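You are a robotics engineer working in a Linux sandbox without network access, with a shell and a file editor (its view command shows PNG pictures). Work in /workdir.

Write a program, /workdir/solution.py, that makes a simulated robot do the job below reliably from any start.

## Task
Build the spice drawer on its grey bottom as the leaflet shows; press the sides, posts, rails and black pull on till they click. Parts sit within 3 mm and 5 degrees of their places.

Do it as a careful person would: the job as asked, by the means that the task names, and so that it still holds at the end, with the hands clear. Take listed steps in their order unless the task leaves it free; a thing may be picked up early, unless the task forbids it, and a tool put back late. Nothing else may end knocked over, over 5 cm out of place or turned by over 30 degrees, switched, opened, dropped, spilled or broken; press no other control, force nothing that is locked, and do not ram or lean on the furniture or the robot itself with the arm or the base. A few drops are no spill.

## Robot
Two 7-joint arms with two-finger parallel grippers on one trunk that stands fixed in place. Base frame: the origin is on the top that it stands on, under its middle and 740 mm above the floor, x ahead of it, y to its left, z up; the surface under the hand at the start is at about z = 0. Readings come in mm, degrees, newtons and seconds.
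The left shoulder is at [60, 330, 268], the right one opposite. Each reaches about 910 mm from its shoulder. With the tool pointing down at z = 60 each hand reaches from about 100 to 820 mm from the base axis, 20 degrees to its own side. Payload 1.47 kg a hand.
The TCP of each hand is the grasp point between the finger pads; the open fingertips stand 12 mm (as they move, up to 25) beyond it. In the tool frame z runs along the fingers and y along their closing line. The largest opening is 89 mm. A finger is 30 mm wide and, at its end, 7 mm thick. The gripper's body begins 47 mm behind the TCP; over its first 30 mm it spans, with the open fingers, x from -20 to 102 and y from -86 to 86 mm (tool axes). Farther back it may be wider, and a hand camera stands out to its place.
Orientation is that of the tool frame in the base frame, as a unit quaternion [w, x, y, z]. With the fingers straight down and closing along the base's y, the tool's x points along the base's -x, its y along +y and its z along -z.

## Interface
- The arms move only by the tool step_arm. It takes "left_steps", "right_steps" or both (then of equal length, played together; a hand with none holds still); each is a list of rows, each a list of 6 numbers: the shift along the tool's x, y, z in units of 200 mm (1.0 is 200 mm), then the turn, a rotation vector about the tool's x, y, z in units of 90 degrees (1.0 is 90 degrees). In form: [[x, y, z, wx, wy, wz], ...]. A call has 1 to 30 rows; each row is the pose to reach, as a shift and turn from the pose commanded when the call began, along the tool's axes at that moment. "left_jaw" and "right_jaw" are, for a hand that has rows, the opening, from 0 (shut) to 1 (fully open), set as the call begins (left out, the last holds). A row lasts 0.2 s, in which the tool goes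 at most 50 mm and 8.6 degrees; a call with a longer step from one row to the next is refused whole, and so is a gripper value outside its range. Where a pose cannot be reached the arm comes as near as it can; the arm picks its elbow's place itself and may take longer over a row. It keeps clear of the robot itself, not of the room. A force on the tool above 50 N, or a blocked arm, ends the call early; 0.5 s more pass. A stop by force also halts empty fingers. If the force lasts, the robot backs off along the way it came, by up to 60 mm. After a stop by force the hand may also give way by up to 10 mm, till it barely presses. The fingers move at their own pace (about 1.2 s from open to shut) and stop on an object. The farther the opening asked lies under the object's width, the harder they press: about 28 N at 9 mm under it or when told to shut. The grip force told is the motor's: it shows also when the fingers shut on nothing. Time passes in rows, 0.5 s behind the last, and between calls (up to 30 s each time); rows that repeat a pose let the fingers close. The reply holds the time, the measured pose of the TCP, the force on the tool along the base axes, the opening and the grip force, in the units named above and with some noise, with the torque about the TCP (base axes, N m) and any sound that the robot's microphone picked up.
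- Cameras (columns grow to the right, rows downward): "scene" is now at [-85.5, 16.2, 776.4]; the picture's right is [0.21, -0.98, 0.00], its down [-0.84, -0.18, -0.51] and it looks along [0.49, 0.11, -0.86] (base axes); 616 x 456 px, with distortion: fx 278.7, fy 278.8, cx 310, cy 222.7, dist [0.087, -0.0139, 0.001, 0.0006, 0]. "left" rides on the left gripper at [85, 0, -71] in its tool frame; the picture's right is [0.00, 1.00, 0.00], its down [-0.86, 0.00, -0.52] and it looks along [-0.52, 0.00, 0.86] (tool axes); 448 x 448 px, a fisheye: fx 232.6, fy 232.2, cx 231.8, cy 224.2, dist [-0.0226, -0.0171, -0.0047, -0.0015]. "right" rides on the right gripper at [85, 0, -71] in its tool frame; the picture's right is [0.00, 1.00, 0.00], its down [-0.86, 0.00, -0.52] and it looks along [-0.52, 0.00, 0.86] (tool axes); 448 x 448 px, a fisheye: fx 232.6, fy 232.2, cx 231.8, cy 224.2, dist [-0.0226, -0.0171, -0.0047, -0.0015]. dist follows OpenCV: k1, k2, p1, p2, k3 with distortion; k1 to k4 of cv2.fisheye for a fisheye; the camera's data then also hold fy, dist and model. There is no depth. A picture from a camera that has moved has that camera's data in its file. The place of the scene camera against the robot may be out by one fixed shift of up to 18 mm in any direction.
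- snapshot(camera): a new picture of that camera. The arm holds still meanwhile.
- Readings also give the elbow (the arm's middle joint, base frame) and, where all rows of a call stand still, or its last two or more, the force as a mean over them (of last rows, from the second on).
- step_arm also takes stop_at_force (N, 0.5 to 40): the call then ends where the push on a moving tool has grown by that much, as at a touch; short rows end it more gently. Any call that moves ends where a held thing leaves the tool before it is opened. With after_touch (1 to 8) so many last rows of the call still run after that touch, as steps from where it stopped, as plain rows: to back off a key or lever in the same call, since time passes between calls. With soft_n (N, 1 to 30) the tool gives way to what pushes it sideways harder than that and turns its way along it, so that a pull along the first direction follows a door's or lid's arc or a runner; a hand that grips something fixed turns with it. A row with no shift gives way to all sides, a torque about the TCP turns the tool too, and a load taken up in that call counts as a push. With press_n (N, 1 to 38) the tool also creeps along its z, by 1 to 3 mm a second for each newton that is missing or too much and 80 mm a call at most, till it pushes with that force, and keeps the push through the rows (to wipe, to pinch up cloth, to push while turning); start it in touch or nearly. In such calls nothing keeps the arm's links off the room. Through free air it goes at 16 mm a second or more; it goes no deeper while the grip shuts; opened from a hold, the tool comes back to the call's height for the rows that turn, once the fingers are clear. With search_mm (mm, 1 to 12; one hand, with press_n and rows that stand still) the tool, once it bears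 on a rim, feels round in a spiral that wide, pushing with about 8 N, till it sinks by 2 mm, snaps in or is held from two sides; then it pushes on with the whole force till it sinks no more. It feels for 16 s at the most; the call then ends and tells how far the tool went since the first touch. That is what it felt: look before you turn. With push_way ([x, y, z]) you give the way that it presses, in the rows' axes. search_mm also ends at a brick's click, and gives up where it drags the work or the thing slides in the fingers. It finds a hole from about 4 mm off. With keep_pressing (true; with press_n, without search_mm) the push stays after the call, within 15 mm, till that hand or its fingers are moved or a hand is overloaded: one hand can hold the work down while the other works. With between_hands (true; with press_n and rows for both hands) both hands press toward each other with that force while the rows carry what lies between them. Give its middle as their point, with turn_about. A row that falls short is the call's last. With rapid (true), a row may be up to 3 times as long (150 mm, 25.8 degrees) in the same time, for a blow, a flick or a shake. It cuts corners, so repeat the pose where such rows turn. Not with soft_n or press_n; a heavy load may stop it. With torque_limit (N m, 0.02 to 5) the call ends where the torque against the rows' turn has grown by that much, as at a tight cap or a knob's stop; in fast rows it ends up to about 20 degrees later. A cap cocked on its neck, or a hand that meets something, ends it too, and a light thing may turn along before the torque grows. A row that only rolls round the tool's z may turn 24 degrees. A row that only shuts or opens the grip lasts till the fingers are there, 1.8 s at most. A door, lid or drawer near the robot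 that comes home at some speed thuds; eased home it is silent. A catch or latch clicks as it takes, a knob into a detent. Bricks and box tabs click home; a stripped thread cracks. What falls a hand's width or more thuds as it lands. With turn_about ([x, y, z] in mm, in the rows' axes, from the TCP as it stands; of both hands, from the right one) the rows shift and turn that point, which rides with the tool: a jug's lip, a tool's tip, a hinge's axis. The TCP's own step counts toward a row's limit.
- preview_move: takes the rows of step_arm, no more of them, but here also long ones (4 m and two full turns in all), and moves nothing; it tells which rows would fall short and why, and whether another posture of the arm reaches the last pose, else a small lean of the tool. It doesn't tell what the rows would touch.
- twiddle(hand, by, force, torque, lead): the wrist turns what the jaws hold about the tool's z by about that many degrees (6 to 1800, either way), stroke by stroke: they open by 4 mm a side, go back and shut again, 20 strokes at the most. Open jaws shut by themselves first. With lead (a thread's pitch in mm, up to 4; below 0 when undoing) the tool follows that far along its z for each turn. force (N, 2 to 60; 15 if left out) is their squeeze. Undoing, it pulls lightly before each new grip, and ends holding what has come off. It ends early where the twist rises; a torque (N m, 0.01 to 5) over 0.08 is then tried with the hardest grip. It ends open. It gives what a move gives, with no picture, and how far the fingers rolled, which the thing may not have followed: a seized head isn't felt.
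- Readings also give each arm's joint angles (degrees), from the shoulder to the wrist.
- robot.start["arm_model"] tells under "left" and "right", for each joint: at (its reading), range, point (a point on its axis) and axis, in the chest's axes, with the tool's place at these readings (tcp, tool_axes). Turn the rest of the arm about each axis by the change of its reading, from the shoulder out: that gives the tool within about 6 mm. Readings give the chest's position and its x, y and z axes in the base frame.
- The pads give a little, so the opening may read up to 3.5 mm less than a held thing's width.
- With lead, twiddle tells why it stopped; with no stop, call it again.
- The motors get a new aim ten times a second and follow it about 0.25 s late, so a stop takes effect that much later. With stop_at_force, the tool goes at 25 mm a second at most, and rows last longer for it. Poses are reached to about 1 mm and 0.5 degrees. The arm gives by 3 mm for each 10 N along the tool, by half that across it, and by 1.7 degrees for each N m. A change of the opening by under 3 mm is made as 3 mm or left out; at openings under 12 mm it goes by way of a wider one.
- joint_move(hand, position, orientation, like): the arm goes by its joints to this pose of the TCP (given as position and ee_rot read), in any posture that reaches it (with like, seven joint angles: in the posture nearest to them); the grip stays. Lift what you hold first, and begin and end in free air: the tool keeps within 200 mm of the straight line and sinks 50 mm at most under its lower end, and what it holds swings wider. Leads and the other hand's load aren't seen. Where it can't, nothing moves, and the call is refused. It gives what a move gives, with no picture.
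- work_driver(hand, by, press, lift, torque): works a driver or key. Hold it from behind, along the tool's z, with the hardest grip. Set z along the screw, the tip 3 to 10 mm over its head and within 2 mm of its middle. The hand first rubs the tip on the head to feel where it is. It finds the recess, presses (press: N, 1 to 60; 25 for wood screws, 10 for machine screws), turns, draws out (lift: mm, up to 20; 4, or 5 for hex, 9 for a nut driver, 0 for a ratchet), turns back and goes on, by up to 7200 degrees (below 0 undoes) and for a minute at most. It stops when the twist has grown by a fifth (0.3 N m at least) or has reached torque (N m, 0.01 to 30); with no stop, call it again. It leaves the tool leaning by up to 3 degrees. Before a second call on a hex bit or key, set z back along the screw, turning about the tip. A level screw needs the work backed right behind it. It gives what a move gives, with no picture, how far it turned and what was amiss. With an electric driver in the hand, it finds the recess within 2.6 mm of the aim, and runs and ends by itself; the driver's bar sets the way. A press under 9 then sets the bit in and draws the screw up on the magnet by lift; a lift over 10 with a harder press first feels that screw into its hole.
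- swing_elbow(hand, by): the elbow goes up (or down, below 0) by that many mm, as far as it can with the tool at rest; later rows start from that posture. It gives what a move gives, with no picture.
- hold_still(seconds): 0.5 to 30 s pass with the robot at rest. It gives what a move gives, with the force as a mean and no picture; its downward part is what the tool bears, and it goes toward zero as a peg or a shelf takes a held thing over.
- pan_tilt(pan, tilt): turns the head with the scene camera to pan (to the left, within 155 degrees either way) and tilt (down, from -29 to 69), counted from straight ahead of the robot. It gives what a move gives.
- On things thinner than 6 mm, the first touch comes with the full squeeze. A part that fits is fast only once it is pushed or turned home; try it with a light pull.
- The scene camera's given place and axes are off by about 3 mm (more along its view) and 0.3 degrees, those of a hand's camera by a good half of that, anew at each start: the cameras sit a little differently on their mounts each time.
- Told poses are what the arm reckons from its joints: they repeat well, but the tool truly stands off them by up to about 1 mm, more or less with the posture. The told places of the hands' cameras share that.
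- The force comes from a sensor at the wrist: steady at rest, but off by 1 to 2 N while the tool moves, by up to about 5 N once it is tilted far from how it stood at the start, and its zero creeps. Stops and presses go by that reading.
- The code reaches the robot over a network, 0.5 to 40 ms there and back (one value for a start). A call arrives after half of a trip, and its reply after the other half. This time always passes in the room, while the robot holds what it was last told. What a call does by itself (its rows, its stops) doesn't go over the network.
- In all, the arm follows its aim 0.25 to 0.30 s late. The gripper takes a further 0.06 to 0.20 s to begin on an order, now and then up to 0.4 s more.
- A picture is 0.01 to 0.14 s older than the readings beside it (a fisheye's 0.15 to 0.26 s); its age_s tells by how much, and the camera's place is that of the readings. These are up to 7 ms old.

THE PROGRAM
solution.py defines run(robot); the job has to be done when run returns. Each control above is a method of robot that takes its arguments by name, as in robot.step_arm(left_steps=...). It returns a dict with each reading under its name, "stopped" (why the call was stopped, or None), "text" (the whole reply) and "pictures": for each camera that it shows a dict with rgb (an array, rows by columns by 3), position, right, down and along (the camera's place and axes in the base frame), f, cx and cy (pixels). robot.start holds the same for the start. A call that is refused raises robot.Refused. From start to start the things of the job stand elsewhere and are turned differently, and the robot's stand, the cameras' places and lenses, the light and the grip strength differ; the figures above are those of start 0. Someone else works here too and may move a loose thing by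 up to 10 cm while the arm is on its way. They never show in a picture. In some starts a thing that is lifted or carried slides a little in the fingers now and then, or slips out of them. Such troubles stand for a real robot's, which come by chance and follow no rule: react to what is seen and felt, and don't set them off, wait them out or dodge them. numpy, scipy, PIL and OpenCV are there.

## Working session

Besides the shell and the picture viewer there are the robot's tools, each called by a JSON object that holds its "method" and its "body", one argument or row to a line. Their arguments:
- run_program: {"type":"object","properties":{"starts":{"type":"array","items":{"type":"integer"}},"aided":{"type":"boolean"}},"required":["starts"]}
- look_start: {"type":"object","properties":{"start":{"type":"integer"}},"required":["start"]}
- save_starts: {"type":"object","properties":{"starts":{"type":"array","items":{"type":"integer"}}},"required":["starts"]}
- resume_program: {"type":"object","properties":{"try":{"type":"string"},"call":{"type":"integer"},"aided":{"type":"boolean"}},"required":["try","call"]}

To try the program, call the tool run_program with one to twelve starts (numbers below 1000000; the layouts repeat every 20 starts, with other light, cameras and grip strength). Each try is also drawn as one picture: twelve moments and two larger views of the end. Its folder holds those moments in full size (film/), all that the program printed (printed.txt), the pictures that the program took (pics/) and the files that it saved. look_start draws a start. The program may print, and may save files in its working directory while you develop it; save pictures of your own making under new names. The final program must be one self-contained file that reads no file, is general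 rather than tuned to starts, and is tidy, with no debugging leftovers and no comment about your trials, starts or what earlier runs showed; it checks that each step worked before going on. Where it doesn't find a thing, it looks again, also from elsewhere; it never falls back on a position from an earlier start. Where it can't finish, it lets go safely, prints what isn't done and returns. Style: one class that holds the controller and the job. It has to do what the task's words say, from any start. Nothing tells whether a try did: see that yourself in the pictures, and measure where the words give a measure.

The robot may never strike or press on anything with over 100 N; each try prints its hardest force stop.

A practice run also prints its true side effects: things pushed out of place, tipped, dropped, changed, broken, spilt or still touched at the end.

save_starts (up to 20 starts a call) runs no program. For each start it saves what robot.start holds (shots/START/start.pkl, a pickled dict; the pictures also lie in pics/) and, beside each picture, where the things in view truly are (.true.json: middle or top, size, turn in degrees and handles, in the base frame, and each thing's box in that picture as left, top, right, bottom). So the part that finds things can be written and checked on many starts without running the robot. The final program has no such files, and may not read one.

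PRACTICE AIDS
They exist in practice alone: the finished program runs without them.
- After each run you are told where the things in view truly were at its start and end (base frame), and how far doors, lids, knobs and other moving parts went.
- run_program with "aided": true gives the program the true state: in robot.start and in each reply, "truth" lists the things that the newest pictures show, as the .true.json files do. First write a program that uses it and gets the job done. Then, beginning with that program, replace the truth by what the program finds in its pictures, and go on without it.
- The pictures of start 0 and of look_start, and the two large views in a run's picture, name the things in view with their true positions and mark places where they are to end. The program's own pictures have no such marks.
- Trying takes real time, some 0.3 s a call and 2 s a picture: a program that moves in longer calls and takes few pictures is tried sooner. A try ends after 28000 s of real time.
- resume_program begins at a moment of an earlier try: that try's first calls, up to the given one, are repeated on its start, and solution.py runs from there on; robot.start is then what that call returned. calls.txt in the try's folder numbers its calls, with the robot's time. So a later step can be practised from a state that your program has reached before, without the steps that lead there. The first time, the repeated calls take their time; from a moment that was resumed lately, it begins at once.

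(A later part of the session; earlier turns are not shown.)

```bash
cd /workdir; sed -n 700,1040p dev/sol.py
```

```text
                return self.tool(hand) @ inv(part.grip)
            return self.drawer[hand] @ part.seat if part.done else part.place

        return [(place(part), part.shape.boxes) for part in self.parts if part is not but]

    def find_bottom(self):
        for hand, x, y in (('left', 330, 100), ('right', 330, -130), ('left', 330, 330), ('left', 440, 60), ('right', 330, -360)):
            self.travel(hand, pose(x, y, 270) @ DOWN, FULL_OPENING)
            view = self.look(hand)
            fits = [fit(view, BOTTOM.strokes, T, (5, 5, 0, 0, 0, 2), (8, 8, 4, 0.3, 0.3, 3), [])
                    for T in sweep(view, BOTTOM, pose(x + 20, y, BOTTOM_TOP), 240, range(-30, 31, 3), 3.0)]
            best = max(fits, key=lambda f: f.score - clutter(view, f.pose))
            if best.score > 0.68 and clutter(view, best.pose) < 0.45 and len(best.strokes) > 0.6 * len(BOTTOM.strokes):
                self.drawer = dict.fromkeys(SIGN, at_height(levelled(best.pose), BOTTOM_TOP))
                return
        raise RuntimeError('the grey bottom is not to be seen')

    def calibrate(self, hand):
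        """Finds how the camera sits on the hand, by looking at the bottom from two heights and both ways round.

        The arms do not quite agree on where things are, so each keeps its own place of the drawer.
        """
        drawer = self.drawer[hand]
        self.travel(hand, drawer @ pose(z=200) @ DOWN, FULL_OPENING)
        views = [self.look(hand)]
        low = drawer @ pose(z=120) @ DOWN
        for yaw in (-90, 90):
            self.go(hand, low, turned(low, yaw), hold=2)
            views.append(self.look(hand))
        self.go(hand, low)
        for reach in (7, 0):
            fits = [fit(view, BOTTOM.strokes, drawer, (reach, reach, reach / 2, 0, 0, 0), (5, 5, 4, 0.3, 0.3, 1), []) for view in views]
            self.sightings[hand] = [(view, f, drawer, False) for view, f in zip(views, fits) if f.score > 0.5]
            if len(self.sightings[hand]) < len(views):
                raise RuntimeError(f'the {hand} camera does not make out the bottom')
            drawer = drawer @ self.solve_mount(hand)
        self.drawer[hand] = drawer

    def solve_mount(self, hand):
        """Sets the camera's mount to what explains its sightings best; returns the bottom's shift that goes with it."""
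        def misses(x):
            errors = [x[:6] * [0.3, 0.3, 0.3, 8, 8, 8], x[9:]]
            for view, f, T, in_hand in self.sightings[hand]:
                T = T @ (pose(x[9], 0, x[10]) if in_hand else pose(x[6], x[7], yaw=x[8]))
                uv = project(view, moved(T, f.strokes[:, 3]), view.told @ pose(*x[:6]))
                errors.append(((uv - f.seen) * f.normal).sum(1) * np.sqrt(f.trust))
            return np.concatenate(errors)

        x = least_squares(misses, np.zeros(11), loss='soft_l1').x
        self.mount[hand] = pose(*x[:6])
        for view, *_ in self.sightings[hand]:
            view.eye = view.told @ self.mount[hand]
        return pose(x[6], x[7], yaw=x[8])

    def built(self, names=('',)):
        """The edges of the bottom and of the parts that are in, as far as their names match."""
        pieces = [('bottom', BOTTOM.strokes)] + [(p.name, moved(p.seat, p.shape.strokes)) for p in self.parts if p.done]
        return np.concatenate([strokes for name, strokes in pieces if any(n in name for n in names)])

    def see_drawer(self, view, part):
        """Measures the drawer anew, and most closely the parts that the given one goes into."""
        solids = self.solids(view.hand)
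        whole = fit(view, self.built(), self.drawer[view.hand], (3, 3, 0, 0, 0, 0.6), (2, 2, 0.6, 0.05, 0.05, 0.4), solids)
        if whole.score < 0.5:
            return None
        self.drawer[view.hand] = at_height(levelled(whole.pose), BOTTOM_TOP)
        close = fit(view, self.built(part.guides), whole.pose, [0] * 6, (0.4, 0.4, 0.1, 0, 0, 0.08), solids)
        return levelled((close if close.score > 0.5 else whole).pose @ part.seat)

    def calibrate_on(self, part):
        """A part between the pads shows where they are in the picture, which the bottom alone cannot."""
        view = self.look(part.hand)
        T = view.tool @ inv(part.grip)
        f = fit(view, part.shape.strokes, T, (2, 1.5, 0, 0, 0, 0), (1.5, 0.7, 0.3, 0, 0.1, 0.2), [(T, part.shape.boxes)])
        if f.score > 0.6:
            self.sightings[view.hand].append((view, f, T, True))
            self.solve_mount(view.hand)

    def locate(self, part):
        """Looks for a part in its rack, from a second side if need be; tells whether it is there."""
        fits, spin = [], part.shape is not POST
        for x, z, yaw in ((0 if spin else -60, 70, 8), (-25, 95, -12)):
            self.travel(part.hand, turned(pose(x, 0, z) @ part.home @ part.grip, yaw), part.width + 16)
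            view = self.look(part.hand)
            fits.append(fit(view, part.shape.strokes, part.home, (5, 3, 0, 0, 0, spin), (3, 2, 0.5, 0, 0, spin),
                            self.solids(part.hand, part) + [(part.home, part.shape.boxes)]))
            if fits[-1].score > 0.6:
                break
        best = max(fits, key=lambda f: f.score)
        if best.score > 0.45:
            part.home = part.place = levelled(best.pose)
        return best.score > 0.45

    # Handling

    def seat(self, part):
        return self.drawer[part.hand] @ part.seat

    def choose_grip(self, part):
        """The tool's pose on the part: upright, or leaning where the arm would else be cramped."""
        grips = [pose(part.grasp[0], 0, part.grasp[1] + 0.26 * abs(lean), pitch=lean) @ DOWN for lean in (0, 8, -8, 15, -15, 22)]
        return min(grips, key=lambda G: cramp(part.hand, np.array([part.home, self.seat(part)]) @ G).max())

    def grip(self, part):
        """Brings the open fingers over the part in its rack and shuts them; tells whether they have got it.

        If that pulls the hand sideways, the rack is not quite where it seemed, and the hand gives way.
        """
        hand, T = part.hand, part.home @ part.grip
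        if self.go(hand, T, step=5, stop_at_force=8):
            self.tare(hand)
            self.set_jaw(hand, 0)
        if not self.holding(part):
            self.set_jaw(hand, part.width + 16)
            self.go(hand, raised(T, 40))
            return False
        slip = (self.tool(hand) - T)[:3, 3] @ part.home[:3, :3]
        self.held, part.grip = part, pose(slip[0], 0, slip[2]) @ part.grip
        if norm(self.load(hand)[:2]) > 3:
            part.home = part.home @ pose(y=slip[1])
            self.go(hand, part.home @ part.grip)
        return True

    def pick(self, part):
        """Takes the part out of its rack."""
        hand = part.hand
        self.straighten(hand)
        part.grip = self.choose_grip(part)
        if not self.locate(part):
            return False
        self.go(hand, raised(part.home @ part.grip, 27))
        if not self.grip(part):
            return False
        self.go(hand, raised(self.aim[hand], 16), step=8)
        if len(self.sightings[hand]) == 3 and self.holding(part):
            self.calibrate_on(part)
        return True

    def holding(self, part):
        return (2 if part.shape is POST else part.width - 2.5) < self.reply[f'{part.hand}_width'] < part.width + 2.5

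    def safe_height(self, part):
        """The height at which the hand carries the part well clear of everything."""
        tops = [p.place[2, 3] for p in self.parts if p.done]
        return max(tops + [BOTTOM_TOP + 56]) + 35 - part.shape.boxes[:, 2].min() + part.grip[2, 3]

    def present(self, part, height):
        """Carries the part over its seat at that height and looks; returns the seat, or None if the part has slipped out."""
        hand = part.hand
        aside = 20 if min(part.seat[:2, 3]) < -100 else -20
        for shift, rise, yaw in ((aside, 26, 6), (-aside / 2, 45, -8), (aside, 80, 12)):
            rise += part.gates[0].height + 8 * (part.shape is FRONT)
            self.travel(hand, turned(raised(self.seat(part) @ pose(y=shift) @ part.grip, rise), yaw), height=height)
            height = 0
            if not self.holding(part):
                return None
            seat = self.see_drawer(self.look(hand), part)
            if seat is not None:
                return seat
        raise RuntimeError('the drawer is not to be made out')

    def feel(self, part, seat, gate, ends):
        """Puts the two ends of the part's leading edge at these offsets from the gate; returns the forces on them."""
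        hand = part.hand
        _, yaw, rise = np.degrees((ends[1] - ends[0]) / (2 * gate.half))
        edge = seat @ pose(*ends.mean(0) + (0, 0, gate.height + gate.edge), pitch=-rise, yaw=yaw)
        self.go(hand, edge @ pose(z=-gate.edge) @ part.grip)
        load = self.load(hand)
        torque = (1000 * load[3:] + np.cross(self.aim[hand][:3, 3] - edge[:3, 3], load[:3])) @ edge[:3, :3]
        return load[:3] @ edge[:3, :3] / 2 + np.outer((-1, 1), (0, torque[2], -torque[1])) / (2 * gate.half)

    def note_bearing(self, part, seat, gate, x):
        """The part bears on the gate's rim at x. If it seems to be elsewhere, it has turned or slid in the pads."""
        point = moved(inv(seat) @ self.tool(part.hand) @ inv(part.grip), np.array([x, 0, gate.edge]))
        lever = x - part.grip[0, 3]
        share = (gate.height + gate.edge - point[2]) / (lever ** 2 + 50 ** 2)
        part.grip = part.grip @ pose(z=PAD_MIDDLE + share * 50 ** 2, pitch=-math.degrees(share * lever)) @ pose(z=-PAD_MIDDLE)

    def lower(self, part, seat, gate, ends, lead, creep=0):
        """Takes the lead ends 5 mm into the gate, rubbing them about on its rim for as long as they bear.

        The part gives way to what guides it. With each rub it also creeps endwise, till it meets a wall.
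        """
        give = np.array([0.25, 0.2 + gate.half / 300, 0.15 + gate.half / 200])
        start, rubs, step = ends.mean(0), iter(gate.rubs), 2.2
        ends[lead, 1:] = start[1], -1.1
        while True:
            forces = self.feel(part, seat, gate, ends)
            _, across, up = forces[lead].sum(0)
            ends[:, 0] += give[0] * forces[:, 0].sum()
            ends[:, 1] += give[1] * (forces[:, 1] - forces[:, 1].clip(-0.25, 0.25))
            if up > max(0.7 / give[2], abs(across)):
                rub = next(rubs, None)
                if rub is None:
                    return False
                self.note_bearing(part, seat, gate, np.clip(forces[lead, 2] @ ENDS[lead] / up, -1, 1) * gate.half)
                ends[:, 0] = start[0] + rub[0] if rub[0] else np.clip(ends[:, 0] + creep, -9, 9)
                ends[lead, 1:], step = (start[1] + rub[1], -1.1), 1.1
            elif ends[lead[0], 2] > -4.5:
                ends[lead, 2] -= step
            else:
                return True

    def feel_through(self, part, seat, gate, first):
        """Works the part past a gate; returns the seat as it was felt, or None if the way in was not found.

        Between two walls, the first end goes in short of its wall and is then slid toward it to make room for the other.
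        """
        outward = ENDS[first]
        ends = np.array([[-outward * gate.short, 0, 6.0]] * 2)
        if not self.lower(part, seat, gate, ends, [first] if gate.short else [0, 1]):
            return None
        if gate.short:
            ends[:, 0] = outward * 0.1
            if not self.lower(part, seat, gate, ends, [1 - first], outward * 0.45):
                return None
            ends[:, 0] -= np.clip(ends[:, 0], *sorted((0, outward * 0.5)))
        return seat @ pose(*ends.mean(0)[:2], yaw=math.degrees(ENDS @ ends[:, 1] / (2 * gate.half)))

    def peck(self, part, seat, gate):
        """Presses the part down here and there till its chamfers find their way in; returns the seat as it was felt."""
        hand = part.hand
        for rub in gate.rubs:
            T = seat @ pose(*rub, gate.height) @ part.grip
            self.go(hand, raised(self.aim[hand], max(0, T[2, 3] + 1.5 - self.aim[hand][2, 3])), raised(T, 1.5))
            if norm(self.load(hand)[:3]) > 4 or not self.holding(part):
                break
            if self.press(hand, T, 10, reach=0.75 * gate.height) < -0.62 * gate.height:
                return pose(*(self.tool(hand) - seat @ part.grip)[:2, 3]) @ seat
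        return None

    def sound(self, part, rim):
        """Lowers the part step by step to just over a rim. If it has slid down in the pads, it touches early."""
        hand, T = part.hand, rim @ part.grip
        self.go(hand, raised(T, 21))
        self.go(hand, hold=1)
        self.settle(hand)
        self.tare(hand)
        for height in np.linspace(18, 3, 7):
            self.go(hand, raised(T, height))
            force = self.load(hand)[2]
            if force > 0.9:
                slid = self.tool(hand)[2, 3] - T[2, 3] + 0.2 * force
                part.grip = raised(part.grip, slid)
                self.go(hand, raised(T, slid + 4), hold=1)
                break
        self.settle(hand)
        self.tare(hand)

    def insert(self, part, seat, first):
        """Brings the part down to just over its seat; returns the seat as it was felt, or None if it does not go.

        A part that is deep in its slots and lands a little early has slid in the pads.
        """
        self.sound(part, seat @ pose(-3 * ENDS[first], 2.5 * (part.shape is FRONT), part.gates[0].height))
        if part.clicks:
            return self.peck(part, seat, part.gates[0])
        for gate, below in zip(part.gates, [g.height for g in part.gates[1:]] + [0]):
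            seat = self.feel_through(part, seat, gate, first) if self.holding(part) else None
            if seat is None:
                return None
            if not self.go(part.hand, raised(seat @ part.grip, below + 2.5), step=5, stop_at_force=7):
                early = (self.tool(part.hand) - seat @ part.grip)[2, 3]
                if early > 12:
                    return None
                part.grip = raised(part.grip, early)
        return seat

    def press(self, hand, T, limit, reach=16, slant=SLANTS[0], listen=False):
        """Presses down at T, harder and harder; returns the height over T that the tool got to, and ends pressing lightly.

        It stops at the force limit, at the reach, when the grip slips, or, if it listens, at a snap.
        The arm gives outward as it presses, so it is aimed inward by as much.
        """
        inward = SHOULDER[hand] - T[:2, 3]
        inward = inward * 0.19 / norm(inward) + slant / 6.7
        trim, force, depth, since = np.zeros(2), 0.0, -0.5, len(self.heard)
        while force < limit - 1 and (depth < reach or force > 3) and depth < reach + limit / 1.9 + 4:
            more = min(4 + force, 7, limit - force)
            depth += more / 1.9
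            if not self.go(hand, pose(*inward * (force + more * min(1, 0.3 + force / 3)) + trim, -depth) @ T, step=1.9):
                break
            load = self.load(hand)
            slipping = force > 12 and load[2] < force + 0.2 * more - 0.5
            trim, force = trim + 0.08 * (load[:2] + slant * load[2]), max(load[2], 0.0)
            if slipping or listen and self.heard[since:][-1:] == ['snap']:
                break
        height = self.tool(hand)[2, 3]
        if force > 5:
            self.go(hand, pose(*inward * 4 + trim / 2) @ at_height(T, height - 2), step=4)
        return height - T[2, 3]

    def push_home(self, part, force):
        """Presses a part on with the shut fingertips, which take more force than the grip does; tells whether it snapped.

        For as long as it springs open again, it is pressed at other spots and slants.
        """
        hand, since = part.hand, len(self.heard)
        lean = pose(*-part.grip[:3, 3]) @ part.grip
        tips = pose(z=FINGERTIPS + 15 * abs(lean[2, 0]) + 5) @ lean
        covered = any(p.done and p.shape is RAIL and p.guides == (part.name,) for p in self.parts)
        spots = [x for x in part.clicks if x > 120 or not covered]
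        for x, slant in itertools.islice(zip(itertools.cycle(spots), itertools.cycle(SLANTS)), 8):
            T = part.place @ pose(x, 7 if part.shape is PULL else 0) @ tips
            near, latest = norm((self.aim[hand] - T)[:2, 3]) < 10, len(self.heard)
            self.travel(hand, raised(T, 4), 0, height=0 if near else BOTTOM_TOP + 135)
            self.tare(hand)
            self.press(hand, T, force, slant=slant, listen=True)
            self.go(hand, raised(T, 6), hold=2)
            if self.heard[latest:][-1:] != ['pop'] or part.shape is RAIL or part.shape is PULL:
                break
        return 'snap' in self.heard[since:]

    def fasten(self):
        """Presses on again whatever has sprung open as the work went on; tells whether all joints are closed.

        The sides spring open most easily and are tried first. Each round presses harder and takes in more parts.
        """
        fastened = [part for part in self.parts if part.done and part.clicks]
        railed = [part.hand for part in fastened if part.shape is RAIL]
        sides = [part for part in fastened if 'bottom' in part.guides]
        posts = [part for part in fastened if part.shape is POST and part.hand not in railed]
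        tops = [part for part in fastened if part.shape is RAIL or part.shape is PULL]
        for parts, force in ((sides, 14), (posts, 18), (sides, 20), (tops, 45), (sides, 14), (posts, 35), (sides, 32), (sides, 20)):
            for part in parts:
                if self.joints() < len(fastened):
                    self.push_home(part, force)
        return self.joints() >= len(fastened)

    def check(self, part):
        """Looks whether the part sits where it belongs."""
        for rise, yaw in ((75, 8), (110, -10)):
            self.travel(part.hand, turned(raised(self.seat(part) @ part.grip, rise), yaw), part.width + 14, height=0)
            view = self.look(part.hand)
            seat = self.see_drawer(view, part)
            if seat is not None:
                f = fit(view, part.shape.strokes, seat, (2, 2, 0, 0, 0, 0), (1.5, 1.5, 1, 0, 0.5, 0.4), self.solids(part.hand))
                if f.score > 0.5 and norm(f.pose[:3, 3] - seat[:3, 3]) < 3:
                    return True
        return False
```

```bash
cd /workdir; sed -n 1040,1340p dev/sol.py
```

```text
    def put_back(self, part):
        """Stands the held part in its rack again and lets go. A rail rests more safely across the dividers' empty racks."""
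        hand, rim = part.hand, min(12, part.gates[0].height)
        if part.shape is RAIL:
            part.home = self.drawer[hand] @ RAIL_REST[hand]
        self.travel(hand, raised(part.home @ part.grip, rim + 50), height=self.safe_height(part) + 25)
        self.sound(part, part.home @ pose(0, 3.5, rim))
        self.peck(part, part.home, Gate(rim))
        self.go(hand, raised(part.home @ part.grip, -4), step=3, stop_at_force=6)
        self.let_go(part, part.home)

    def let_go(self, part, place):
        self.set_jaw(part.hand, part.width + 14)
        self.held, part.place = None, place
        self.go(part.hand, raised(self.aim[part.hand], 40))

    def bring_in(self, part, first):
        """Takes the held part to its seat, presses it down and lets go; tells whether it got there."""
        hand = part.hand
        for first, height in ((first, self.safe_height(part)), (1 - first, 0)):
            seen = self.present(part, height) if self.holding(part) else None
            if seen is None:
                return False
            seat = self.insert(part, seen, first)
            if seat is not None:
                self.go(hand, raised(seat @ part.grip, 1.5))
                self.press(hand, raised(seat @ part.grip, 0.5), 18 if part.clicks else 5, listen='bottom' in part.guides)
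                self.let_go(part, seat)
                return True
            jammed = self.reply['stopped']
            self.go(hand, at_height(self.aim[hand], (seen @ part.grip)[2, 3] + part.gates[0].height + 24), step=8)
            if jammed:
                break
        return False

    # Getting back a part that has slipped out

    def gripping(self, hand):
        return self.reply[f'{hand}_width'] > 2 and self.reply[f'{hand}_finger_force'] > 5

    def orbit(self, hand, spot):
        """Views from four sides of what lies under a spot; the hand stays over the kit and clear of the shoulders."""
        drawer = self.drawer[hand]
        xy = moved(drawer, moved(inv(drawer), spot).clip((-180, -450, 0), (90, 450, 999)))[:2]
        for shoulder in SHOULDER.values():
            xy = shoulder + (xy - shoulder) * max(1, 240 / norm(xy - shoulder))
        self.travel(hand, pose(*xy, spot[2]) @ DOWN, 0)
        T, views = self.aim[hand], []
        for yaw in (105, 35, -35, -105):
            if self.go(hand, T @ pose(yaw=yaw), hold=2):
                views.append(self.look(hand))
        self.go(hand, T)
        return views

    def hunt(self, part, heading):
        """Looks about for a part, and again from close by wherever it seems to lie; returns its pose and the relief.

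        A find has to show more clearly the farther it is from where the hand last was, and less so as the hunt goes on.
        """
        hand, form, drawer = part.hand, part.shape, self.drawer[part.hand]
        last = self.tool(hand)[:2, 3]
        self.rise(hand, 200)
        solids = [(drawer, KIT), (np.eye(4), TRUNK)] + self.solids(hand, part)
        relief, views, spots, finds = survey(solids, drawer), [], [], []
        for xy in (last, part.home[:2, 3] + (60, 60 * SIGN[hand]), drawer[:2, 3], last - (110, 0), last + (130, 0), last + (0, 160 * SIGN[hand])):
            spots.append(np.r_[xy, 200])
            for closer in range(4):
                for view in self.orbit(hand, spots[-1]):
                    mark_edges(view, solids, [(drawer, LEAFLET), (np.eye(4), TRUNK)])
                    views = views[-15:] + [view]
                found = search_near(form, views, relief, search_about(form, views, relief, spots) + [part.home], heading)
                middle = (found.pose @ form.core)[:3, 3]
                if closer and norm(middle[:2] - spots[-1][:2]) < 30:
                    found = search_near(form, views[-4 if form is POST else -8:], relief, [found.pose], heading)
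                    finds.append((found.share - norm(middle[:2] - last) / 3000, found.pose))
                    share, place = max(finds, key=lambda find: find[0])
                    if share > 0.47 - 0.035 * len(finds):
                        return place, relief
                    break
                floor = middle[2] - clearance(relief, middle[None], 40)
                spots.append(np.r_[middle[:2], max(100, max(floor, middle[2]) + 2 * form.half[1:].max() + 50)])
        raise RuntimeError(f'the {part.name} is not to be found')

    def drag(self, hand, plan):
        """Drags a part along with the shut fingertips pressed on it."""
        self.travel(hand, raised(plan.pose, 30), 0)
        if not self.go(hand, raised(plan.pose, -8), step=5, stop_at_force=4):
            self.go(hand, raised(self.aim[hand], -4))
            self.go(hand, pose(*plan.shift) @ self.aim[hand], step=5, stop_at_force=20)
        self.go(hand, raised(self.aim[hand], 40))

    def snatch(self, part, grasp):
        """Makes the grasp and lifts the part; tells whether the hand has got it, and nothing else."""
        def got_it(slant):
            return self.gripping(hand) and -7 < self.reply[f'{hand}_width'] - grasp.width < 4 + 25 * slant

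        hand, T = part.hand, grasp.pose
        self.travel(hand, T @ pose(z=-45), grasp.opening)
        self.go(hand, T, step=5, stop_at_force=5)
        short = -(inv(T) @ self.tool(hand))[2, 3]
        part.grip = grasp.grip @ pose(z=-short)
        if short < grasp.depth - 1:
            self.set_jaw(hand, 0)
            if got_it(grasp.slant):
                T = self.aim[hand]
                if self.go(hand, raised(T, 60), step=5, stop_at_force=20) and got_it(grasp.slant / 4):
                    return True
                self.go(hand, T, step=5, stop_at_force=8)
            self.set_jaw(hand, grasp.opening)
        self.go(hand, self.aim[hand] @ pose(z=-45))
        return False

    def hang(self, part, station, lean):
        """Holds the part on end at the station, for the other hand to take from above; tells whether that has got it."""
        hand, other, form = part.hand, OTHER[part.hand], part.shape
        self.travel(hand, pose(380, 60 * SIGN[hand], 330) @ DOWN, height=330)
        if not self.gripping(hand):
            return False
        self.swing(hand, station @ pose(pitch=-lean), STATION_POSTURE)
        core = self.tool(hand) @ inv(part.grip) @ form.core
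        top = core[:3, 3] + core[:3, 0] * np.sign(core[2, 0]) * form.half[0]
        yaw = 0 if form is POST else (SIGN[hand] * math.degrees(math.atan2(core[1, 2], core[0, 2])) + 45) % 180 - 45
        fingers = moved(self.tool(hand), np.array([-18, 0, FINGERTIPS]))
        T = pose(*top[:2], max(top[2] + 3, fingers[2] + FINGERTIPS), yaw=SIGN[hand] * yaw) @ DOWN
        self.set_jaw(other, part.width + 40)
        self.unwind(other, raised(T, 50))
        if self.go(other, T, step=5, stop_at_force=6):
            self.set_jaw(other, 0)
        if not self.gripping(other):
            self.go(other, raised(T, 50), jaws={other: part.width + 40})
            self.unwind(other, self.parking(other))
            return False
        part.grip = inv(self.tool(hand) @ inv(part.grip)) @ self.tool(other)
        self.set_jaw(hand, FULL_OPENING)
        self.go(hand, self.aim[hand] @ pose(z=-90), station @ pose(-20, 0, -110))
        return self.gripping(other)

    def take_over(self, part, station):
        """Looks at the hanging part from all sides, has it turned top first and takes it in the usual grip."""
        hand, other, form = part.hand, OTHER[part.hand], part.shape
        hung = pose(*station[:3, 3] + (0, 0, form.half[0])) @ DOWN
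        views = []
        self.go(other, turned(hung, 45 * SIGN[hand]))
        for yaw in (-70, 15, 100, 185):
            self.go(other, turned(hung, yaw * SIGN[hand]), hold=2)
            view, (tool, fingers) = self.look(hand), self.fingers(other)
            view.eye, view.fingers = inv(tool) @ view.eye, (inv(tool) @ view.tool, view.fingers[1])
            mark_edges(view, [(np.eye(4), fingers)])
            views.append(view)
        guess = inv(part.grip)
        found = search_near(form, views, None, [guess] * 3, guess[:3, 0], (5, 3, 1.5, 1))
        if found.share < 0.4 or not self.gripping(other):
            return False
        part.grip = self.choose_grip(part) @ pose(yaw=180 * (found.pose[2, 0] < 0))
        T = station @ inv(found.pose @ part.grip)
        self.go(other, turned(hung, 45 * SIGN[hand]))
        self.go(other, T, hold=2)
        self.go(hand, station @ pose(z=-45), jaws={hand: part.width + 24})
        if self.go(hand, station, step=5, stop_at_force=6):
            self.set_jaw(hand, 0)
        if not self.holding(part):
            self.go(hand, station @ pose(-20, 0, -110), jaws={hand: FULL_OPENING})
            return False
        self.set_jaw(other, part.width + 24)
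        self.go(other, T @ pose(z=-50))
        self.unwind(other, self.parking(other))
        return True

    def rerack(self, part, lean):
        """Stands a part that is held anyhow in its rack, by way of the other hand.

        That hand keeps a post, which hangs upright in it, and stands it in a hole that both hands reach.
        The front needs no second hand if it is held by its top edge, where it would be too heavy to hold out sideways.
        """
        hand, other = part.hand, OTHER[part.hand]
        station = pose(380, 0, 300, pitch=90, yaw=-90 * SIGN[hand])
        if part.shape is FRONT and part.grip[2, 2] < -0.9:
            self.rise(hand, 300)
        elif not self.hang(part, station, lean):
            return False
        elif part.shape is POST:
            self.unwind(hand, self.parking(hand))
            part.hand, part.home = other, self.drawer[other] @ SPARE_HOLE
            part.grip = pose(z=norm((inv(POST.core) @ part.grip)[:3, 3]) - POST.half[0]) @ DOWN
        elif any(self.gripping(other) and self.take_over(part, station) for _ in range(2)):
            self.unwind(hand, pose(380, 60 * SIGN[hand], 330) @ DOWN)
        else:
            return False
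        self.unwind(part.hand, at_height(part.home @ part.grip, 300))
        self.held = part
        try:
            self.put_back(part)
            self.rise(part.hand, 250)
            self.unwind(part.hand, pose(*part.home[:2, 3], 250) @ DOWN)
        finally:
            part.hand, self.held = hand, None
        return True

    def lay_down(self):
        """Lowers whatever a hand still holds onto the empty racks beside the drawer and lets go."""
        for hand in filter(self.gripping, SIGN):
            T = self.drawer[hand] @ pose(0, 260 * SIGN[hand], 290) @ DOWN
            self.rise(hand, 280)
            self.unwind(hand, T)
            self.go(hand, at_height(T, 30), step=5, stop_at_force=4)
            self.set_jaw(hand, self.reply[f'{hand}_width'] + 25)
            self.go(hand, T)

    def fetch(self, part, place, relief, missed):
        """One try at bringing a part from that place to its rack; tells whether it got there.

        If it lies too close to other things to be gripped well, it is only dragged into the open.
        """
        grasp = plan_grasp(part, place, relief, missed)
        if grasp.cost + 5 * len(missed) > 20:
            detour = plan_drag(part, place, relief)
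            if detour.cost + 5 < grasp.cost:
                self.drag(part.hand, detour)
                return False
        missed.append(grasp.pose)
        return grasp.cost < 50 and self.snatch(part, grasp) and self.rerack(part, grasp.lean)

    def retrieve(self, part):
        """Looks for a part and works at it till it stands in its rack; tells if it is on its seat instead."""
        hand, form, missed = part.hand, part.shape, []
        heading = (self.tool(hand) @ inv(part.grip))[:3, 0]
        for _ in range(10):
            self.lay_down()
            place, relief = self.hunt(part, heading)
            heading = place[:3, 0]
            standing = form is POST and abs(place[2, 2]) > 0.95
            if standing:
                place = pose(*(place @ POST.core)[:3, 3] + (0, 0, POST.half[0]))
            to_seat, to_rack = (min((figures(inv(goal) @ T) for T in lookalikes(form, place)), key=lambda q: norm(q[3:]))
                                for goal in (self.seat(part), part.home))
            if np.all(np.abs(to_seat) < (3, 3, 3, 6, 2, 2)):
                part.place = self.seat(part)
                return True
            if standing or np.all(np.abs(to_rack) < (25, 3, 3, 8, 1.5, 2)):
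                part.home = part.place = place if standing else part.home @ pose(to_rack[0])
                return False
            with contextlib.suppress(RuntimeError, self.robot.Refused):
                if self.fetch(part, place, relief, missed) and form is POST:
                    return False
        raise RuntimeError(f'the {part.name} cannot be picked up')

    # The job

    def confirm(self, part, since):
        """Tells whether a part that was let go on its seat is in, and presses it home if it has yet to snap."""
        if part.clicks:
            return 'snap' in self.heard[since:] or any(self.push_home(part, 45) for _ in range(2))
        return self.check(part)

    def fit_part(self, part):
        """Gets one part in. After each try that fails, the part is gripped afresh from its rack."""
        for attempt in range(6):
            since = len(self.heard)
            if self.pick(part) and self.bring_in(part, 1 - attempt % 2) and self.confirm(part, since):
                break
            racked = self.held and self.holding(part)
            if racked:
                self.put_back(part)
            self.held = None
            if not (racked and part.shape is POST) and self.retrieve(part) and (not part.clicks or self.confirm(part, since)):
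                break
            self.fasten()
        else:
            raise RuntimeError(f'the {part.name} does not go in')
        part.done = True

    def build(self):
        for hand in SIGN:
            self.unwind(hand, self.parking(hand))
        self.find_bottom()
        for hand in ('right', 'left'):
            self.calibrate(hand)
        for part in self.parts:
            part.home = part.place = self.drawer[part.hand] @ part.rack
        for part in self.parts:
            self.fit_part(part)
            if part.name in ('right side', 'post 4', 'pull'):
                self.fasten()
        if self.joints() < sum(bool(part.clicks) for part in self.parts):
            raise RuntimeError('a joint does not stay closed')

    def run(self):
        try:
            self.build()
        except (RuntimeError, self.robot.Refused) as trouble:
            print(f'Stopped: {trouble}.')
            if self.held:
                self.put_back(self.held)
        self.play({hand: self.way_home(hand) for hand in self.aim})
        missing = [part.name for part in self.parts if not part.done]
        print('Not done: ' + ', '.join(missing) if missing else 'The drawer is built.')


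def run(robot):
    DrawerBuilder(robot).run()
```

```bash
cd /workdir; cat dev/ov.sh dev/rl.sh dev/lg.sh; bash dev/ov.sh 038; cat dev/rec.py dev/x9.py dev/x7.py
```

```text
#!/bin/bash
# overview of runs: dev/ov.sh 025
for d in /workdir/runs/$1*; do echo "== $(basename $d)"; awk '
/^[a-zF]/ {name=$1 ($2 ~ /^[0-9]$/ ? $2 : ($3 ~ /^[0-9]$/ ? $3 : "")); if ($1=="left"||$1=="right") name=substr($1,1,1) $2; if ($1=="FASTEN") name="FASTEN" $2; printf " | %s", name}
/heard/ {s=$0; n=gsub(/snap/,"",s); for(i=0;i<n;i++) printf " S"; n=gsub(/pop/,"",s); for(i=0;i<n;i++) printf " P"; if (s ~ /thud/) printf " THUD"}
/SLID/ {printf " slid%s", $4}
/felt None/ {printf " fail"}
/SET DOWN/ {printf " regrip"}
/NOT HOLDING/ {printf " DROP"}
/push_home/ {printf " <%s%s>", substr($2,1,1), substr($3,1,1)}
/fastened/ {printf " =%s", $3}
/STOP/ {printf " stop"}
/SHORT/ {printf " short"}
END {print ""}' $d/dev.txt; done
#!/bin/bash
# recovery log: dev/rl.sh 033_start13[01]   (only the last find of each hunt)
for d in /workdir/runs/$1*; do echo "== $(basename $d)"; grep -E "^ +R |SHORT|CHECK|felt None|SET DOWN|50 N" $d/dev.txt | grep -v "R orbit" | sed -E 's/ +/ /g; s/\[ /[/g; s/ \]/]/g; s/-0\. /0 /g; s/\. / /g; s/\.\]/]/g; s/^ R//; s/; the commanded.*//; s/ grip \[.*//; s/ err / e/; s/share //; s/ cost / c/' | awk '/^ found/ {f=$0; n++; next} {if (n) print f, "(" n ")"; n=0; print} END {if (n) print f, "(" n ")"}' | cut -c1-120 | awk '/^ (snatch|hang|take_over|in hand|retrieved|felt|SET|lay_down|grasp|drag)/ {printf " |%s", $0; next} {printf "\n%s", $0} END {print ""}' | grep -v '^$'; done
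#!/bin/bash
# dev/lg.sh RUN FROM [TO]
sed -n "/^$2/,/^${3:-zzz}/p" /workdir/runs/$1/dev.txt | sed -E 's/ +/ /g; s/\[ /[/g; s/ \]/]/g; s/-0\. /0 /g; s/ 0\. / 0 /g; s/; the commanded.*//; s/np.float64//g' | cut -c1-170
== 038_start117
 | lside S | rside S P S | FASTEN2 =2 | back P S | front P S P | oak1 | oak2 | oak3 | walnut1 | walnut2 | walnut3 | post1 S P S | post2 S P | post3 S | post4 S | FASTEN4 <ls> S P S <rs> S =6 | lrail <lr> S | rrail <rr> S | pull P <p(> S | FASTEN8 <ls> <rs> S =9
== 038_start135
 | lside S | rside S | FASTEN2 =2 | back P S | front P S P S | oak1 | oak2 | oak3 | walnut1 | walnut2 | walnut3 | post1 S | post2 S | post3 S | post4 S | FASTEN6 =6 | lrail S | rrail <rr> S | pull <p(> S | FASTEN9 =9
== 038_start160
 | lside S | rside <rs> S | FASTEN2 =2 | back | front P S slid4.4 P S | oak1 | oak2 | oak3 | walnut1 | walnut2 | walnut3 P | post1 S | post2 P S S P S | post3 S | post4 S | FASTEN5 <ls> S stop =6 | lrail S | rrail S | pull P <p(> S | FASTEN8 <ls> S =9
== 038_start162
 | lside S | rside slid4.2 <rs> S | FASTEN2 =2 | back P S | front P S | oak1 | oak2 | oak3 | walnut1 | walnut2 | walnut3 | post1 P S | post2 S | post3 S | post4 S | FASTEN5 <ls> <rs> S =6 | lrail <lr> S | rrail S | pull <p(> S | FASTEN9 =9
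== 038_start172
 | lside <ls> S | rside S | FASTEN2 =2 | back P S | front P | oak1 | oak2 | oak3 | walnut1 | walnut2 | walnut3 P S P | post1 S | post2 S | post3 S | post4 S | FASTEN4 <ls> S <rs> P S <p1> <p2> <p3> <p4> <ls> S =6 | lrail fail fail regrip stop | FASTEN6 =6 <lr> S | rrail S | pull <p(> P P S | FASTEN7 <ls> S <rs> S =9
== 038_start32
 | lside S | rside S | FASTEN2 =2 | back P S P | front | oak1 | oak2 | oak3 | walnut1 | walnut2 | walnut3 P S | post1 P S | post2 S | post3 S | post4 S | FASTEN4 <ls> S <rs> P S <p1> <p2> <p3> <p4> <ls> S =6 | lrail <lr> S | rrail <rr> S | pull P P <p(> S | FASTEN7 <ls> S <rs> S =9
== 038_start48
 | lside S | rside S | FASTEN2 =2 | back P S | front | oak1 | oak2 stop | oak3 | walnut1 P S | walnut2 | walnut3 | post1 P S P S P S | post2 S | post3 S | post4 S P S | FASTEN5 <ls> <rs> S =6 | lrail <lr> S | rrail S | pull P <p(> S | FASTEN8 <ls> S =9
== 038_start52
 | lside S | rside <rs> S | FASTEN2 =2 | back P S | front P S P S P S | oak1 | oak2 | oak3 | walnut1 | walnut2 P | walnut3 | post1 S | post2 S | post3 S | post4 S | FASTEN5 <ls> S =6 | lrail <lr> S | rrail <rr> S | pull S | FASTEN9 =9
== 038_start55
 | lside slid5.5 S | rside S | FASTEN2 =2 | back P S P | front | oak1 | oak2 | oak3 | walnut1 | walnut2 | walnut3 | post1 S | post2 S | post3 S | post4 S P | FASTEN4 <ls> S <rs> S =6 | lrail <lr> S | rrail S | pull P <p(> S P | FASTEN7 <ls> S <rs> S =9
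== 038_start63
 | lside S | rside S | FASTEN2 =2 | back P S | front P S | oak1 | oak2 | oak3 | walnut1 P S P S | walnut2 P | walnut3 | post1 S | post2 S | post3 S | post4 S | FASTEN5 <ls> S =6 | lrail <lr> S | rrail <rr> S | pull P S | FASTEN8 <ls> S P S =9
== 038_start64
 | lside S | rside S | FASTEN2 =2 | back P P S slid5.3 S | front P | oak1 | oak2 | oak3 | walnut1 | walnut2 slid8.8 P | walnut3 slid13.6 | post1 S | post2 slid8.9 S | post3 S | post4 S | FASTEN4 <ls> S <rs> S =6 | lrail <lr> S | rrail <rr> S | pull S P | FASTEN8 <ls> S =9
== 038_start65
 | lside slid16.4 <ls> S | rside <rs> S | FASTEN2 =2 | back P S P S | front P | oak1 | oak2 slid15.9 | oak3 | walnut1 | walnut2 slid4.5 P | walnut3 stop DROP DROP DROP | FASTEN0 <ls> S <rs> S P S P S =2 P stop fail regrip slid11.3 | FASTEN1 <ls> S =2 | post1 P S | post2 THUD stop DROP DROP DROP stop stop stop stop stop stop stop regrip | FASTEN2 <ls> <rs> S =3 S | post3 P S | post4 S | FASTEN5 <ls> S =6 | lrail <lr> S | rrail S | pull <p(> S | FASTEN9 =9


# ---- development only
import pickle, sys, time, warnings
warnings.filterwarnings('ignore', 'Gimbal')
np.set_printoptions(precision=2, suppress=True, linewidth=170)
_LOG = open('dev.txt', 'w')
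def say(*a): print(*a, file=_LOG, flush=True)
class Rec:
    def __init__(s, r): s.r = r; s.start = r.start; s.Refused = r.Refused; s.f = open('rec.pkl', 'wb'); pickle.dump(r.start, s.f); s.n = 0; s.truth = None
    def __getattr__(s, name):
        def call(**kw):
            out = getattr(s.r, name)(**kw); s.n += 1
            pickle.dump((name, kw, out), s.f); s.f.flush()
            if out.get('truth'): s.truth = out['truth']
            if out.get('heard'): say('      heard', out['heard'], out.get('time_s'))
            if out.get('stopped'): say('      STOP', out['stopped'])
            if 'out of reach' in out.get('text', ''): say('      SHORT', [l for l in out['text'].split('\n') if 'out of reach' in l])
            return out
        return call
_fit = fit
def fit(view, strokes, T, span, slack, solids):
    f = _fit(view, strokes, T, span, slack, solids)
    who = sys._getframe(1).f_code.co_name
    if who not in ('<listcomp>', 'attempt', 'find_bottom', 'calibrate'): say('   fit', who, figures(inv(T) @ f.pose), '%.2f' % f.score, len(getattr(f, 'hits', ())))
    return f
_near = search_near
def search_near(form, views, relief, guesses, *a):
    f = _near(form, views, relief, guesses, *a); b, part = NOW; C = f.pose @ form.core
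    if relief: say('  R   found', figures(inv(b.drawer[part.hand]) @ C).round(), 'share %.2f' % f.share, b.true(part, C[:3, 3]))
    else: say('  R   in hand', figures(inv(guesses[0] @ form.core) @ C).round(1), 'share %.2f' % f.share)
    return f
class Dev(DrawerBuilder):
    def go(s, hand, *a, **k):
        ok = super().go(hand, *a, **k)
        fr = sys._getframe(1); who = fr.f_code.co_name; l = fr.f_locals
        if who == 'press' and 'height' not in l: say('     #%d press' % s.robot.n, (s.tool(hand) - l['T'])[:3, 3].round(1), s.load(hand)[:3].round(1))
        if who == 'sound' and l.get('height') == 3: say('     #%d insert' % s.robot.n, 'err', figures(s.held.grip @ inv(s.aim[hand]) @ s.tool(hand) @ inv(s.held.grip)), s.load(hand)[:3].round(1))
        return ok
    def feel(s, part, seat, gate, ends):
        o = super().feel(part, seat, gate, ends)
        M = inv(seat) @ s.tool(part.hand) @ inv(part.grip)
        e = moved(M, np.array([[-gate.half, 0, gate.edge], [gate.half, 0, gate.edge]])) - [[-gate.half, 0, gate.edge + gate.height], [gate.half, 0, gate.edge + gate.height]]
        f = lambda a: ' '.join('%4.1f' % v for v in a)
        say('     #%d g%g aim' % (s.robot.n, gate.height), f(np.delete(ends.T.ravel(), 1)), '| is', f(np.delete(e.T.ravel(), 1)), '| F', f(np.r_[o[:, 0].sum(), o.T.ravel()[2:]]))
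        return o
    def fit_part(s, part):
        say(part.name, s.reply['time_s'], '#%d' % s.robot.n)
        super().fit_part(part)
        if STOP_AFTER == part.name: raise RuntimeError('dev stop')
    def true(s, part, near):
        key = next(v for k, v in {'post': 'post', 'side': 'side', 'back': 'back', 'front': 'front', 'oak': 'oak div', 'walnut': 'walnut', 'rail': 'gallery', 'pull': 'pull'}.items() if k in part.name)
        ts = [t for t in s.robot.truth or [] if key in t['name']]
        t = min(ts, key=lambda t: norm(t['centre'] - near)) if ts else None
        return t and 'err %s tilt %s' % ((near - t['centre']).round(1), t['tilt'])
    def pick(s, part):
        ok = super().pick(part)
        if ok and part.name in DROPS and s.holding(part):
            DROPS.remove(part.name); u = DICE.uniform; hand = part.hand
            if u() < FAR:
                T = at_height(s.aim[hand], s.safe_height(part)); s.go(hand, T)
                L = line(T, at_height(s.seat(part) @ part.grip, T[2, 3]), 10); T = L[int(u() * len(L))]
            else:
                T = raised(s.aim[hand], u(10, 110)); s.go(hand, T); k = (T[2, 3] - (part.home @ part.grip)[2, 3]) / 120
                T = pose(u(-15, 15) * k, u(-15, 15) * k) @ T @ pose(roll=u(-20, 20) * k, pitch=u(-6, 6) * k, yaw=u(-10, 10) * k)
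            s.go(hand, T); s.set_jaw(hand, FULL_OPENING); say('  R DROPPED', part.name, '#%d' % s.robot.n, figures(inv(part.home @ part.grip) @ T).round())
        return ok
    def orbit(s, hand, spot):
        r = super().orbit(hand, spot); say('  R orbit #%d' % s.robot.n, moved(inv(s.drawer[hand]), spot).round()); return r
    def hunt(s, part, heading):
        global NOW
        NOW = s, part; return super().hunt(part, heading)
    def snatch(s, part, g):
        say('  R grasp #%d cost %.1f w %.0f open %.0f depth %.0f lean %.0f tilt %.0f' % (s.robot.n, g.cost, g.width, g.opening, g.depth, g.lean, np.degrees(np.arccos(-g.pose[2, 2]))))
        r = super().snatch(part, g); say('  R snatch', r, s.reply[part.hand + '_width'], 'short %.1f' % -(inv(g.grip) @ part.grip)[2, 3]); return r
    def hang(s, part, *a):
        r = super().hang(part, *a); say('  R hang', r, '#%d' % s.robot.n, s.reply[OTHER[part.hand] + '_width']); return r
    def take_over(s, part, *a):
        r = super().take_over(part, *a); say('  R take_over', r, '#%d' % s.robot.n, s.reply[part.hand + '_width'], 'reversed' * bool(part.grip[0, 0] < 0)); return r
    def fetch(s, *a):
        try: return super().fetch(*a)
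        except Exception as e: say('  R EXC', repr(e)); raise
    def lay_down(s):
        if any(map(s.gripping, SIGN)): say('  R lay_down', '#%d' % s.robot.n)
        super().lay_down()
    def drag(s, hand, p):
        say('  R drag #%d' % s.robot.n, p.shift.round(), 'cost %.1f tilt %.0f' % (p.cost, np.degrees(np.arccos(-p.pose[2, 2])))); super().drag(hand, p)
    def retrieve(s, part):
        t = s.reply['time_s']; say('  R retrieve', part.name, '#%d' % s.robot.n); r = super().retrieve(part); say('  R retrieved', r, '%.0f s' % (s.reply['time_s'] - t)); return r
    def solve_mount(s, hand):
        r = super().solve_mount(hand); say('   mount', hand, figures(s.mount[hand]), ); return r
    def insert(s, part, seat, first=0):
        r = super().insert(part, seat, first); say('   felt', None if r is None else figures(inv(seat) @ r), 'grip', figures(part.grip @ DOWN)); return r
    def sound(s, part, rim):
        z = part.grip[2, 3]; super().sound(part, rim)
        if part.grip[2, 3] != z: say('   SLID by touch %.1f #%d' % (part.grip[2, 3] - z, s.robot.n))
    def holding(s, part):
        ok = super().holding(part)
        if not ok and s.held is part and sys._getframe(1).f_code.co_name != 'grip':
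            say('   NOT HOLDING in', sys._getframe(1).f_code.co_name, s.reply[part.hand + '_width'])
        return ok
    def see_drawer(s, view, part):
        if s.robot.truth and s.held:
            N = view.tool @ inv(part.grip)
            t = min(s.robot.truth, key=lambda t: norm(np.array(t['centre']) - N[:3, 3] + (0, 0, 20)))
            say('   TRUE', t['name'], moved(inv(N), np.array(t['centre'], float)).round(1), 'tilt', t.get('tilt'))
        return super().see_drawer(view, part)
    def fasten(s):
        say('FASTEN', s.joints(), s.reply['time_s'], '#%d' % s.robot.n); r = super().fasten(); say('   fastened', r, s.joints()); return r
    def check(s, part):
        r = super().check(part)
        if not r: say('   CHECK FAILED')
        return r
    def straighten(s, hand):
        n = s.robot.n; super().straighten(hand)
        if s.robot.n > n: say('   straightened', np.round(s.reply[hand + '_joint angles']))
    def put_back(s, part):
        say('   SET DOWN #%d' % s.robot.n); super().put_back(part)
    def push_home(s, part, *a):
        say('   push_home', part.name, a, 0); return super().push_home(part, *a)
STOP_AFTER = None; DROPS = []; FAR = 0.2; DICE = None
def dice(robot):
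    global DICE
    DICE = np.random.default_rng(int(np.asarray(robot.start['pictures']['scene']['rgb']).sum()))
def run(robot):
    Dev(Rec(robot)).run()
def resumed(robot):
    b = Dev(Rec(robot)); d = pickle.load(open('/workdir/dev/state.pkl', 'rb'))
    for p, q in zip(b.parts, d.pop('parts')): p.__dict__.update(q)
    held = d.pop('held'); b.held = next((p for p in b.parts if p.name == held), None); b.__dict__.update(d)
    return b

def run(robot):
    dice(robot); b = Dev(Rec(robot))
    b.run()

def run(robot):
    dice(robot); b = Dev(Rec(robot))
    names = [str(n) for n in DICE.choice([p.name for p in b.parts if p.name != 'front'], 5, replace=False)]
    if DICE.random() < 0.5: names[0] = 'front'
    say('plan', names); DROPS.extend(names)
    b.run()
```

```bash
cd /workdir; grep -n -B12 -A8 "STOP" runs/038_start160/dev.txt | cut -c1-200; echo; bash dev/rl.sh 038_start65; bash dev/rl.sh 038_start172; grep -n "STOP" runs/038_start48/dev.txt
```

```text
284-     #495 press [ 0.5 -0.2 -6.3] [ 3.1 -1.4  0.9]
285-   felt [ 0.49 -0.18  0.    0.    0.   -0.  ] grip [ 0.13  0.    0.01 -0.    0.    0.  ]
286-     #497 press [ 0.5 -0.1  0.8] [-0.2 -0.4  3.9]
287-      heard snap 534.1
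288-     #498 press [ 0.3 -0.1 -0.4] [ 1.3 -1.1  7.5]
289-     #499 press [ 0.3  0.  -0.4] [ 0.2 -1.5 14.3]
290-     #500 press [ 0.2  0.  -0.5] [-2.5 -0.9 18.9]
291-FASTEN 5 539.1 #503
292-   push_home left side (14,) 0
293-     #505 press [-0.   0.1 -1.4] [-0.6  0.1  0.6]
294-     #506 press [-0.1  0.3 -3.8] [-0.2  0.1  0.9]
295-      heard snap 544.1
296:      STOP stopped in row 2 (left hand): the force on the tool passed its limit at 50 N (the readings are from after the stop); the commanded pose is now the measured one
297-     #507 press [-0.6 -0.1 -5.1] [-0.3 -0.3  0.8]
298-   fastened True 6
299-left rail 545.3 #508
300-   fit locate [ 0.31 -0.15 -0.03  0.    0.    0.08] 0.83 46
301-   TRUE gallery rail [ 0.9 -0.1 -6.1] tilt 0
302-   fit see_drawer [ 0.62  0.5   0.36 -0.04  0.06 -0.05] 0.82 365
303-   fit see_drawer [ 0.01 -0.07 -0.    0.    0.   -0.01] 0.80 28
304-     #525 insert err [-0.37 -0.24  0.01  0.   -0.23 -0.25] [-0.  -0.  -0.2]

== 038_start65
 retrieve walnut divider 3 #365
 found [-14 -312 8 0 0 180] 0.53 e[0.2 0.1 1.2] tilt 0 (6) | retrieved False 119 s | felt None | SET DOWN #473
 retrieve walnut divider 3 #490
 found [-13 -311 8 0 0 -0] 0.52 e[0 0.8 0.9] tilt 0 (3) | retrieved False 38 s
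 retrieve post 2 #604
 found [142 -147 -9 116 1 172] 0.57 e[-0.1 1.2 1.8] tilt 90 (3) | grasp #625 c10.8 w 10 open 29 depth 10 lean 11 tilt 12
 STOP stopped in row 7 (right hand): the force on the tool passed its limit at 50 N (the readings are from after the sto | snatch False 28.8 short 41.9
 found [142 -147 -9 -76 3 -6] 0.54 e[-0.5 1 2.3] tilt 90 (3) | grasp #651 c14.7 w 10 open 23 depth 10 lean 5 tilt 14 | snatch False 22.8 short 32.8
 found [141 -146 -10 -93 -2 -5] 0.54 e[-1 1.4 1.4] tilt 90 (3) | drag #675 [11 -8 -0] c3.4 tilt 4
 found [142 -150 -11 -68 -1 -6] 0.63 e[0.2 1.1 0.4] tilt 89 (3) | drag #701 [11 -34 0] c5.6 tilt 1
 found [159 -162 -16 -89 -24 -177] 0.49 e[4.5 1.1 1] tilt 48 (9) | grasp #768 c17.2 w 10 open 30 depth 8 lean 0 tilt 24 | snatch False 30.0 short 26.6
 found [158 -162 -17 -39 -27 -175] 0.47 e[3.6 1 0.4] tilt 48 (3) | drag #792 [-3 -14 0] c19.4 tilt 1
 found [164 -160 -13 75 -7 34] 0.49 e[3.5 2.1 7.8] tilt 66 (3) | grasp #818 c7.5 w 10 open 22 depth 21 lean 6 tilt 3 | snatch True 9.6 short -0.1 | hang True #830 9.6 | SET DOWN #832 | retrieved False 526 s
== 038_start172
 | felt None | felt None | SET DOWN #619
 retrieve left rail #636
 found [-16 253 2 -2 0 -0] 0.60 e[0.9 1 -1] tilt 0 (3) | retrieved False 36 s
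112:      STOP stopped in row 10 (left hand): the force on the tool changed by as much as was asked; the commanded pose now lies on the row's line, as far along as the tool got
```

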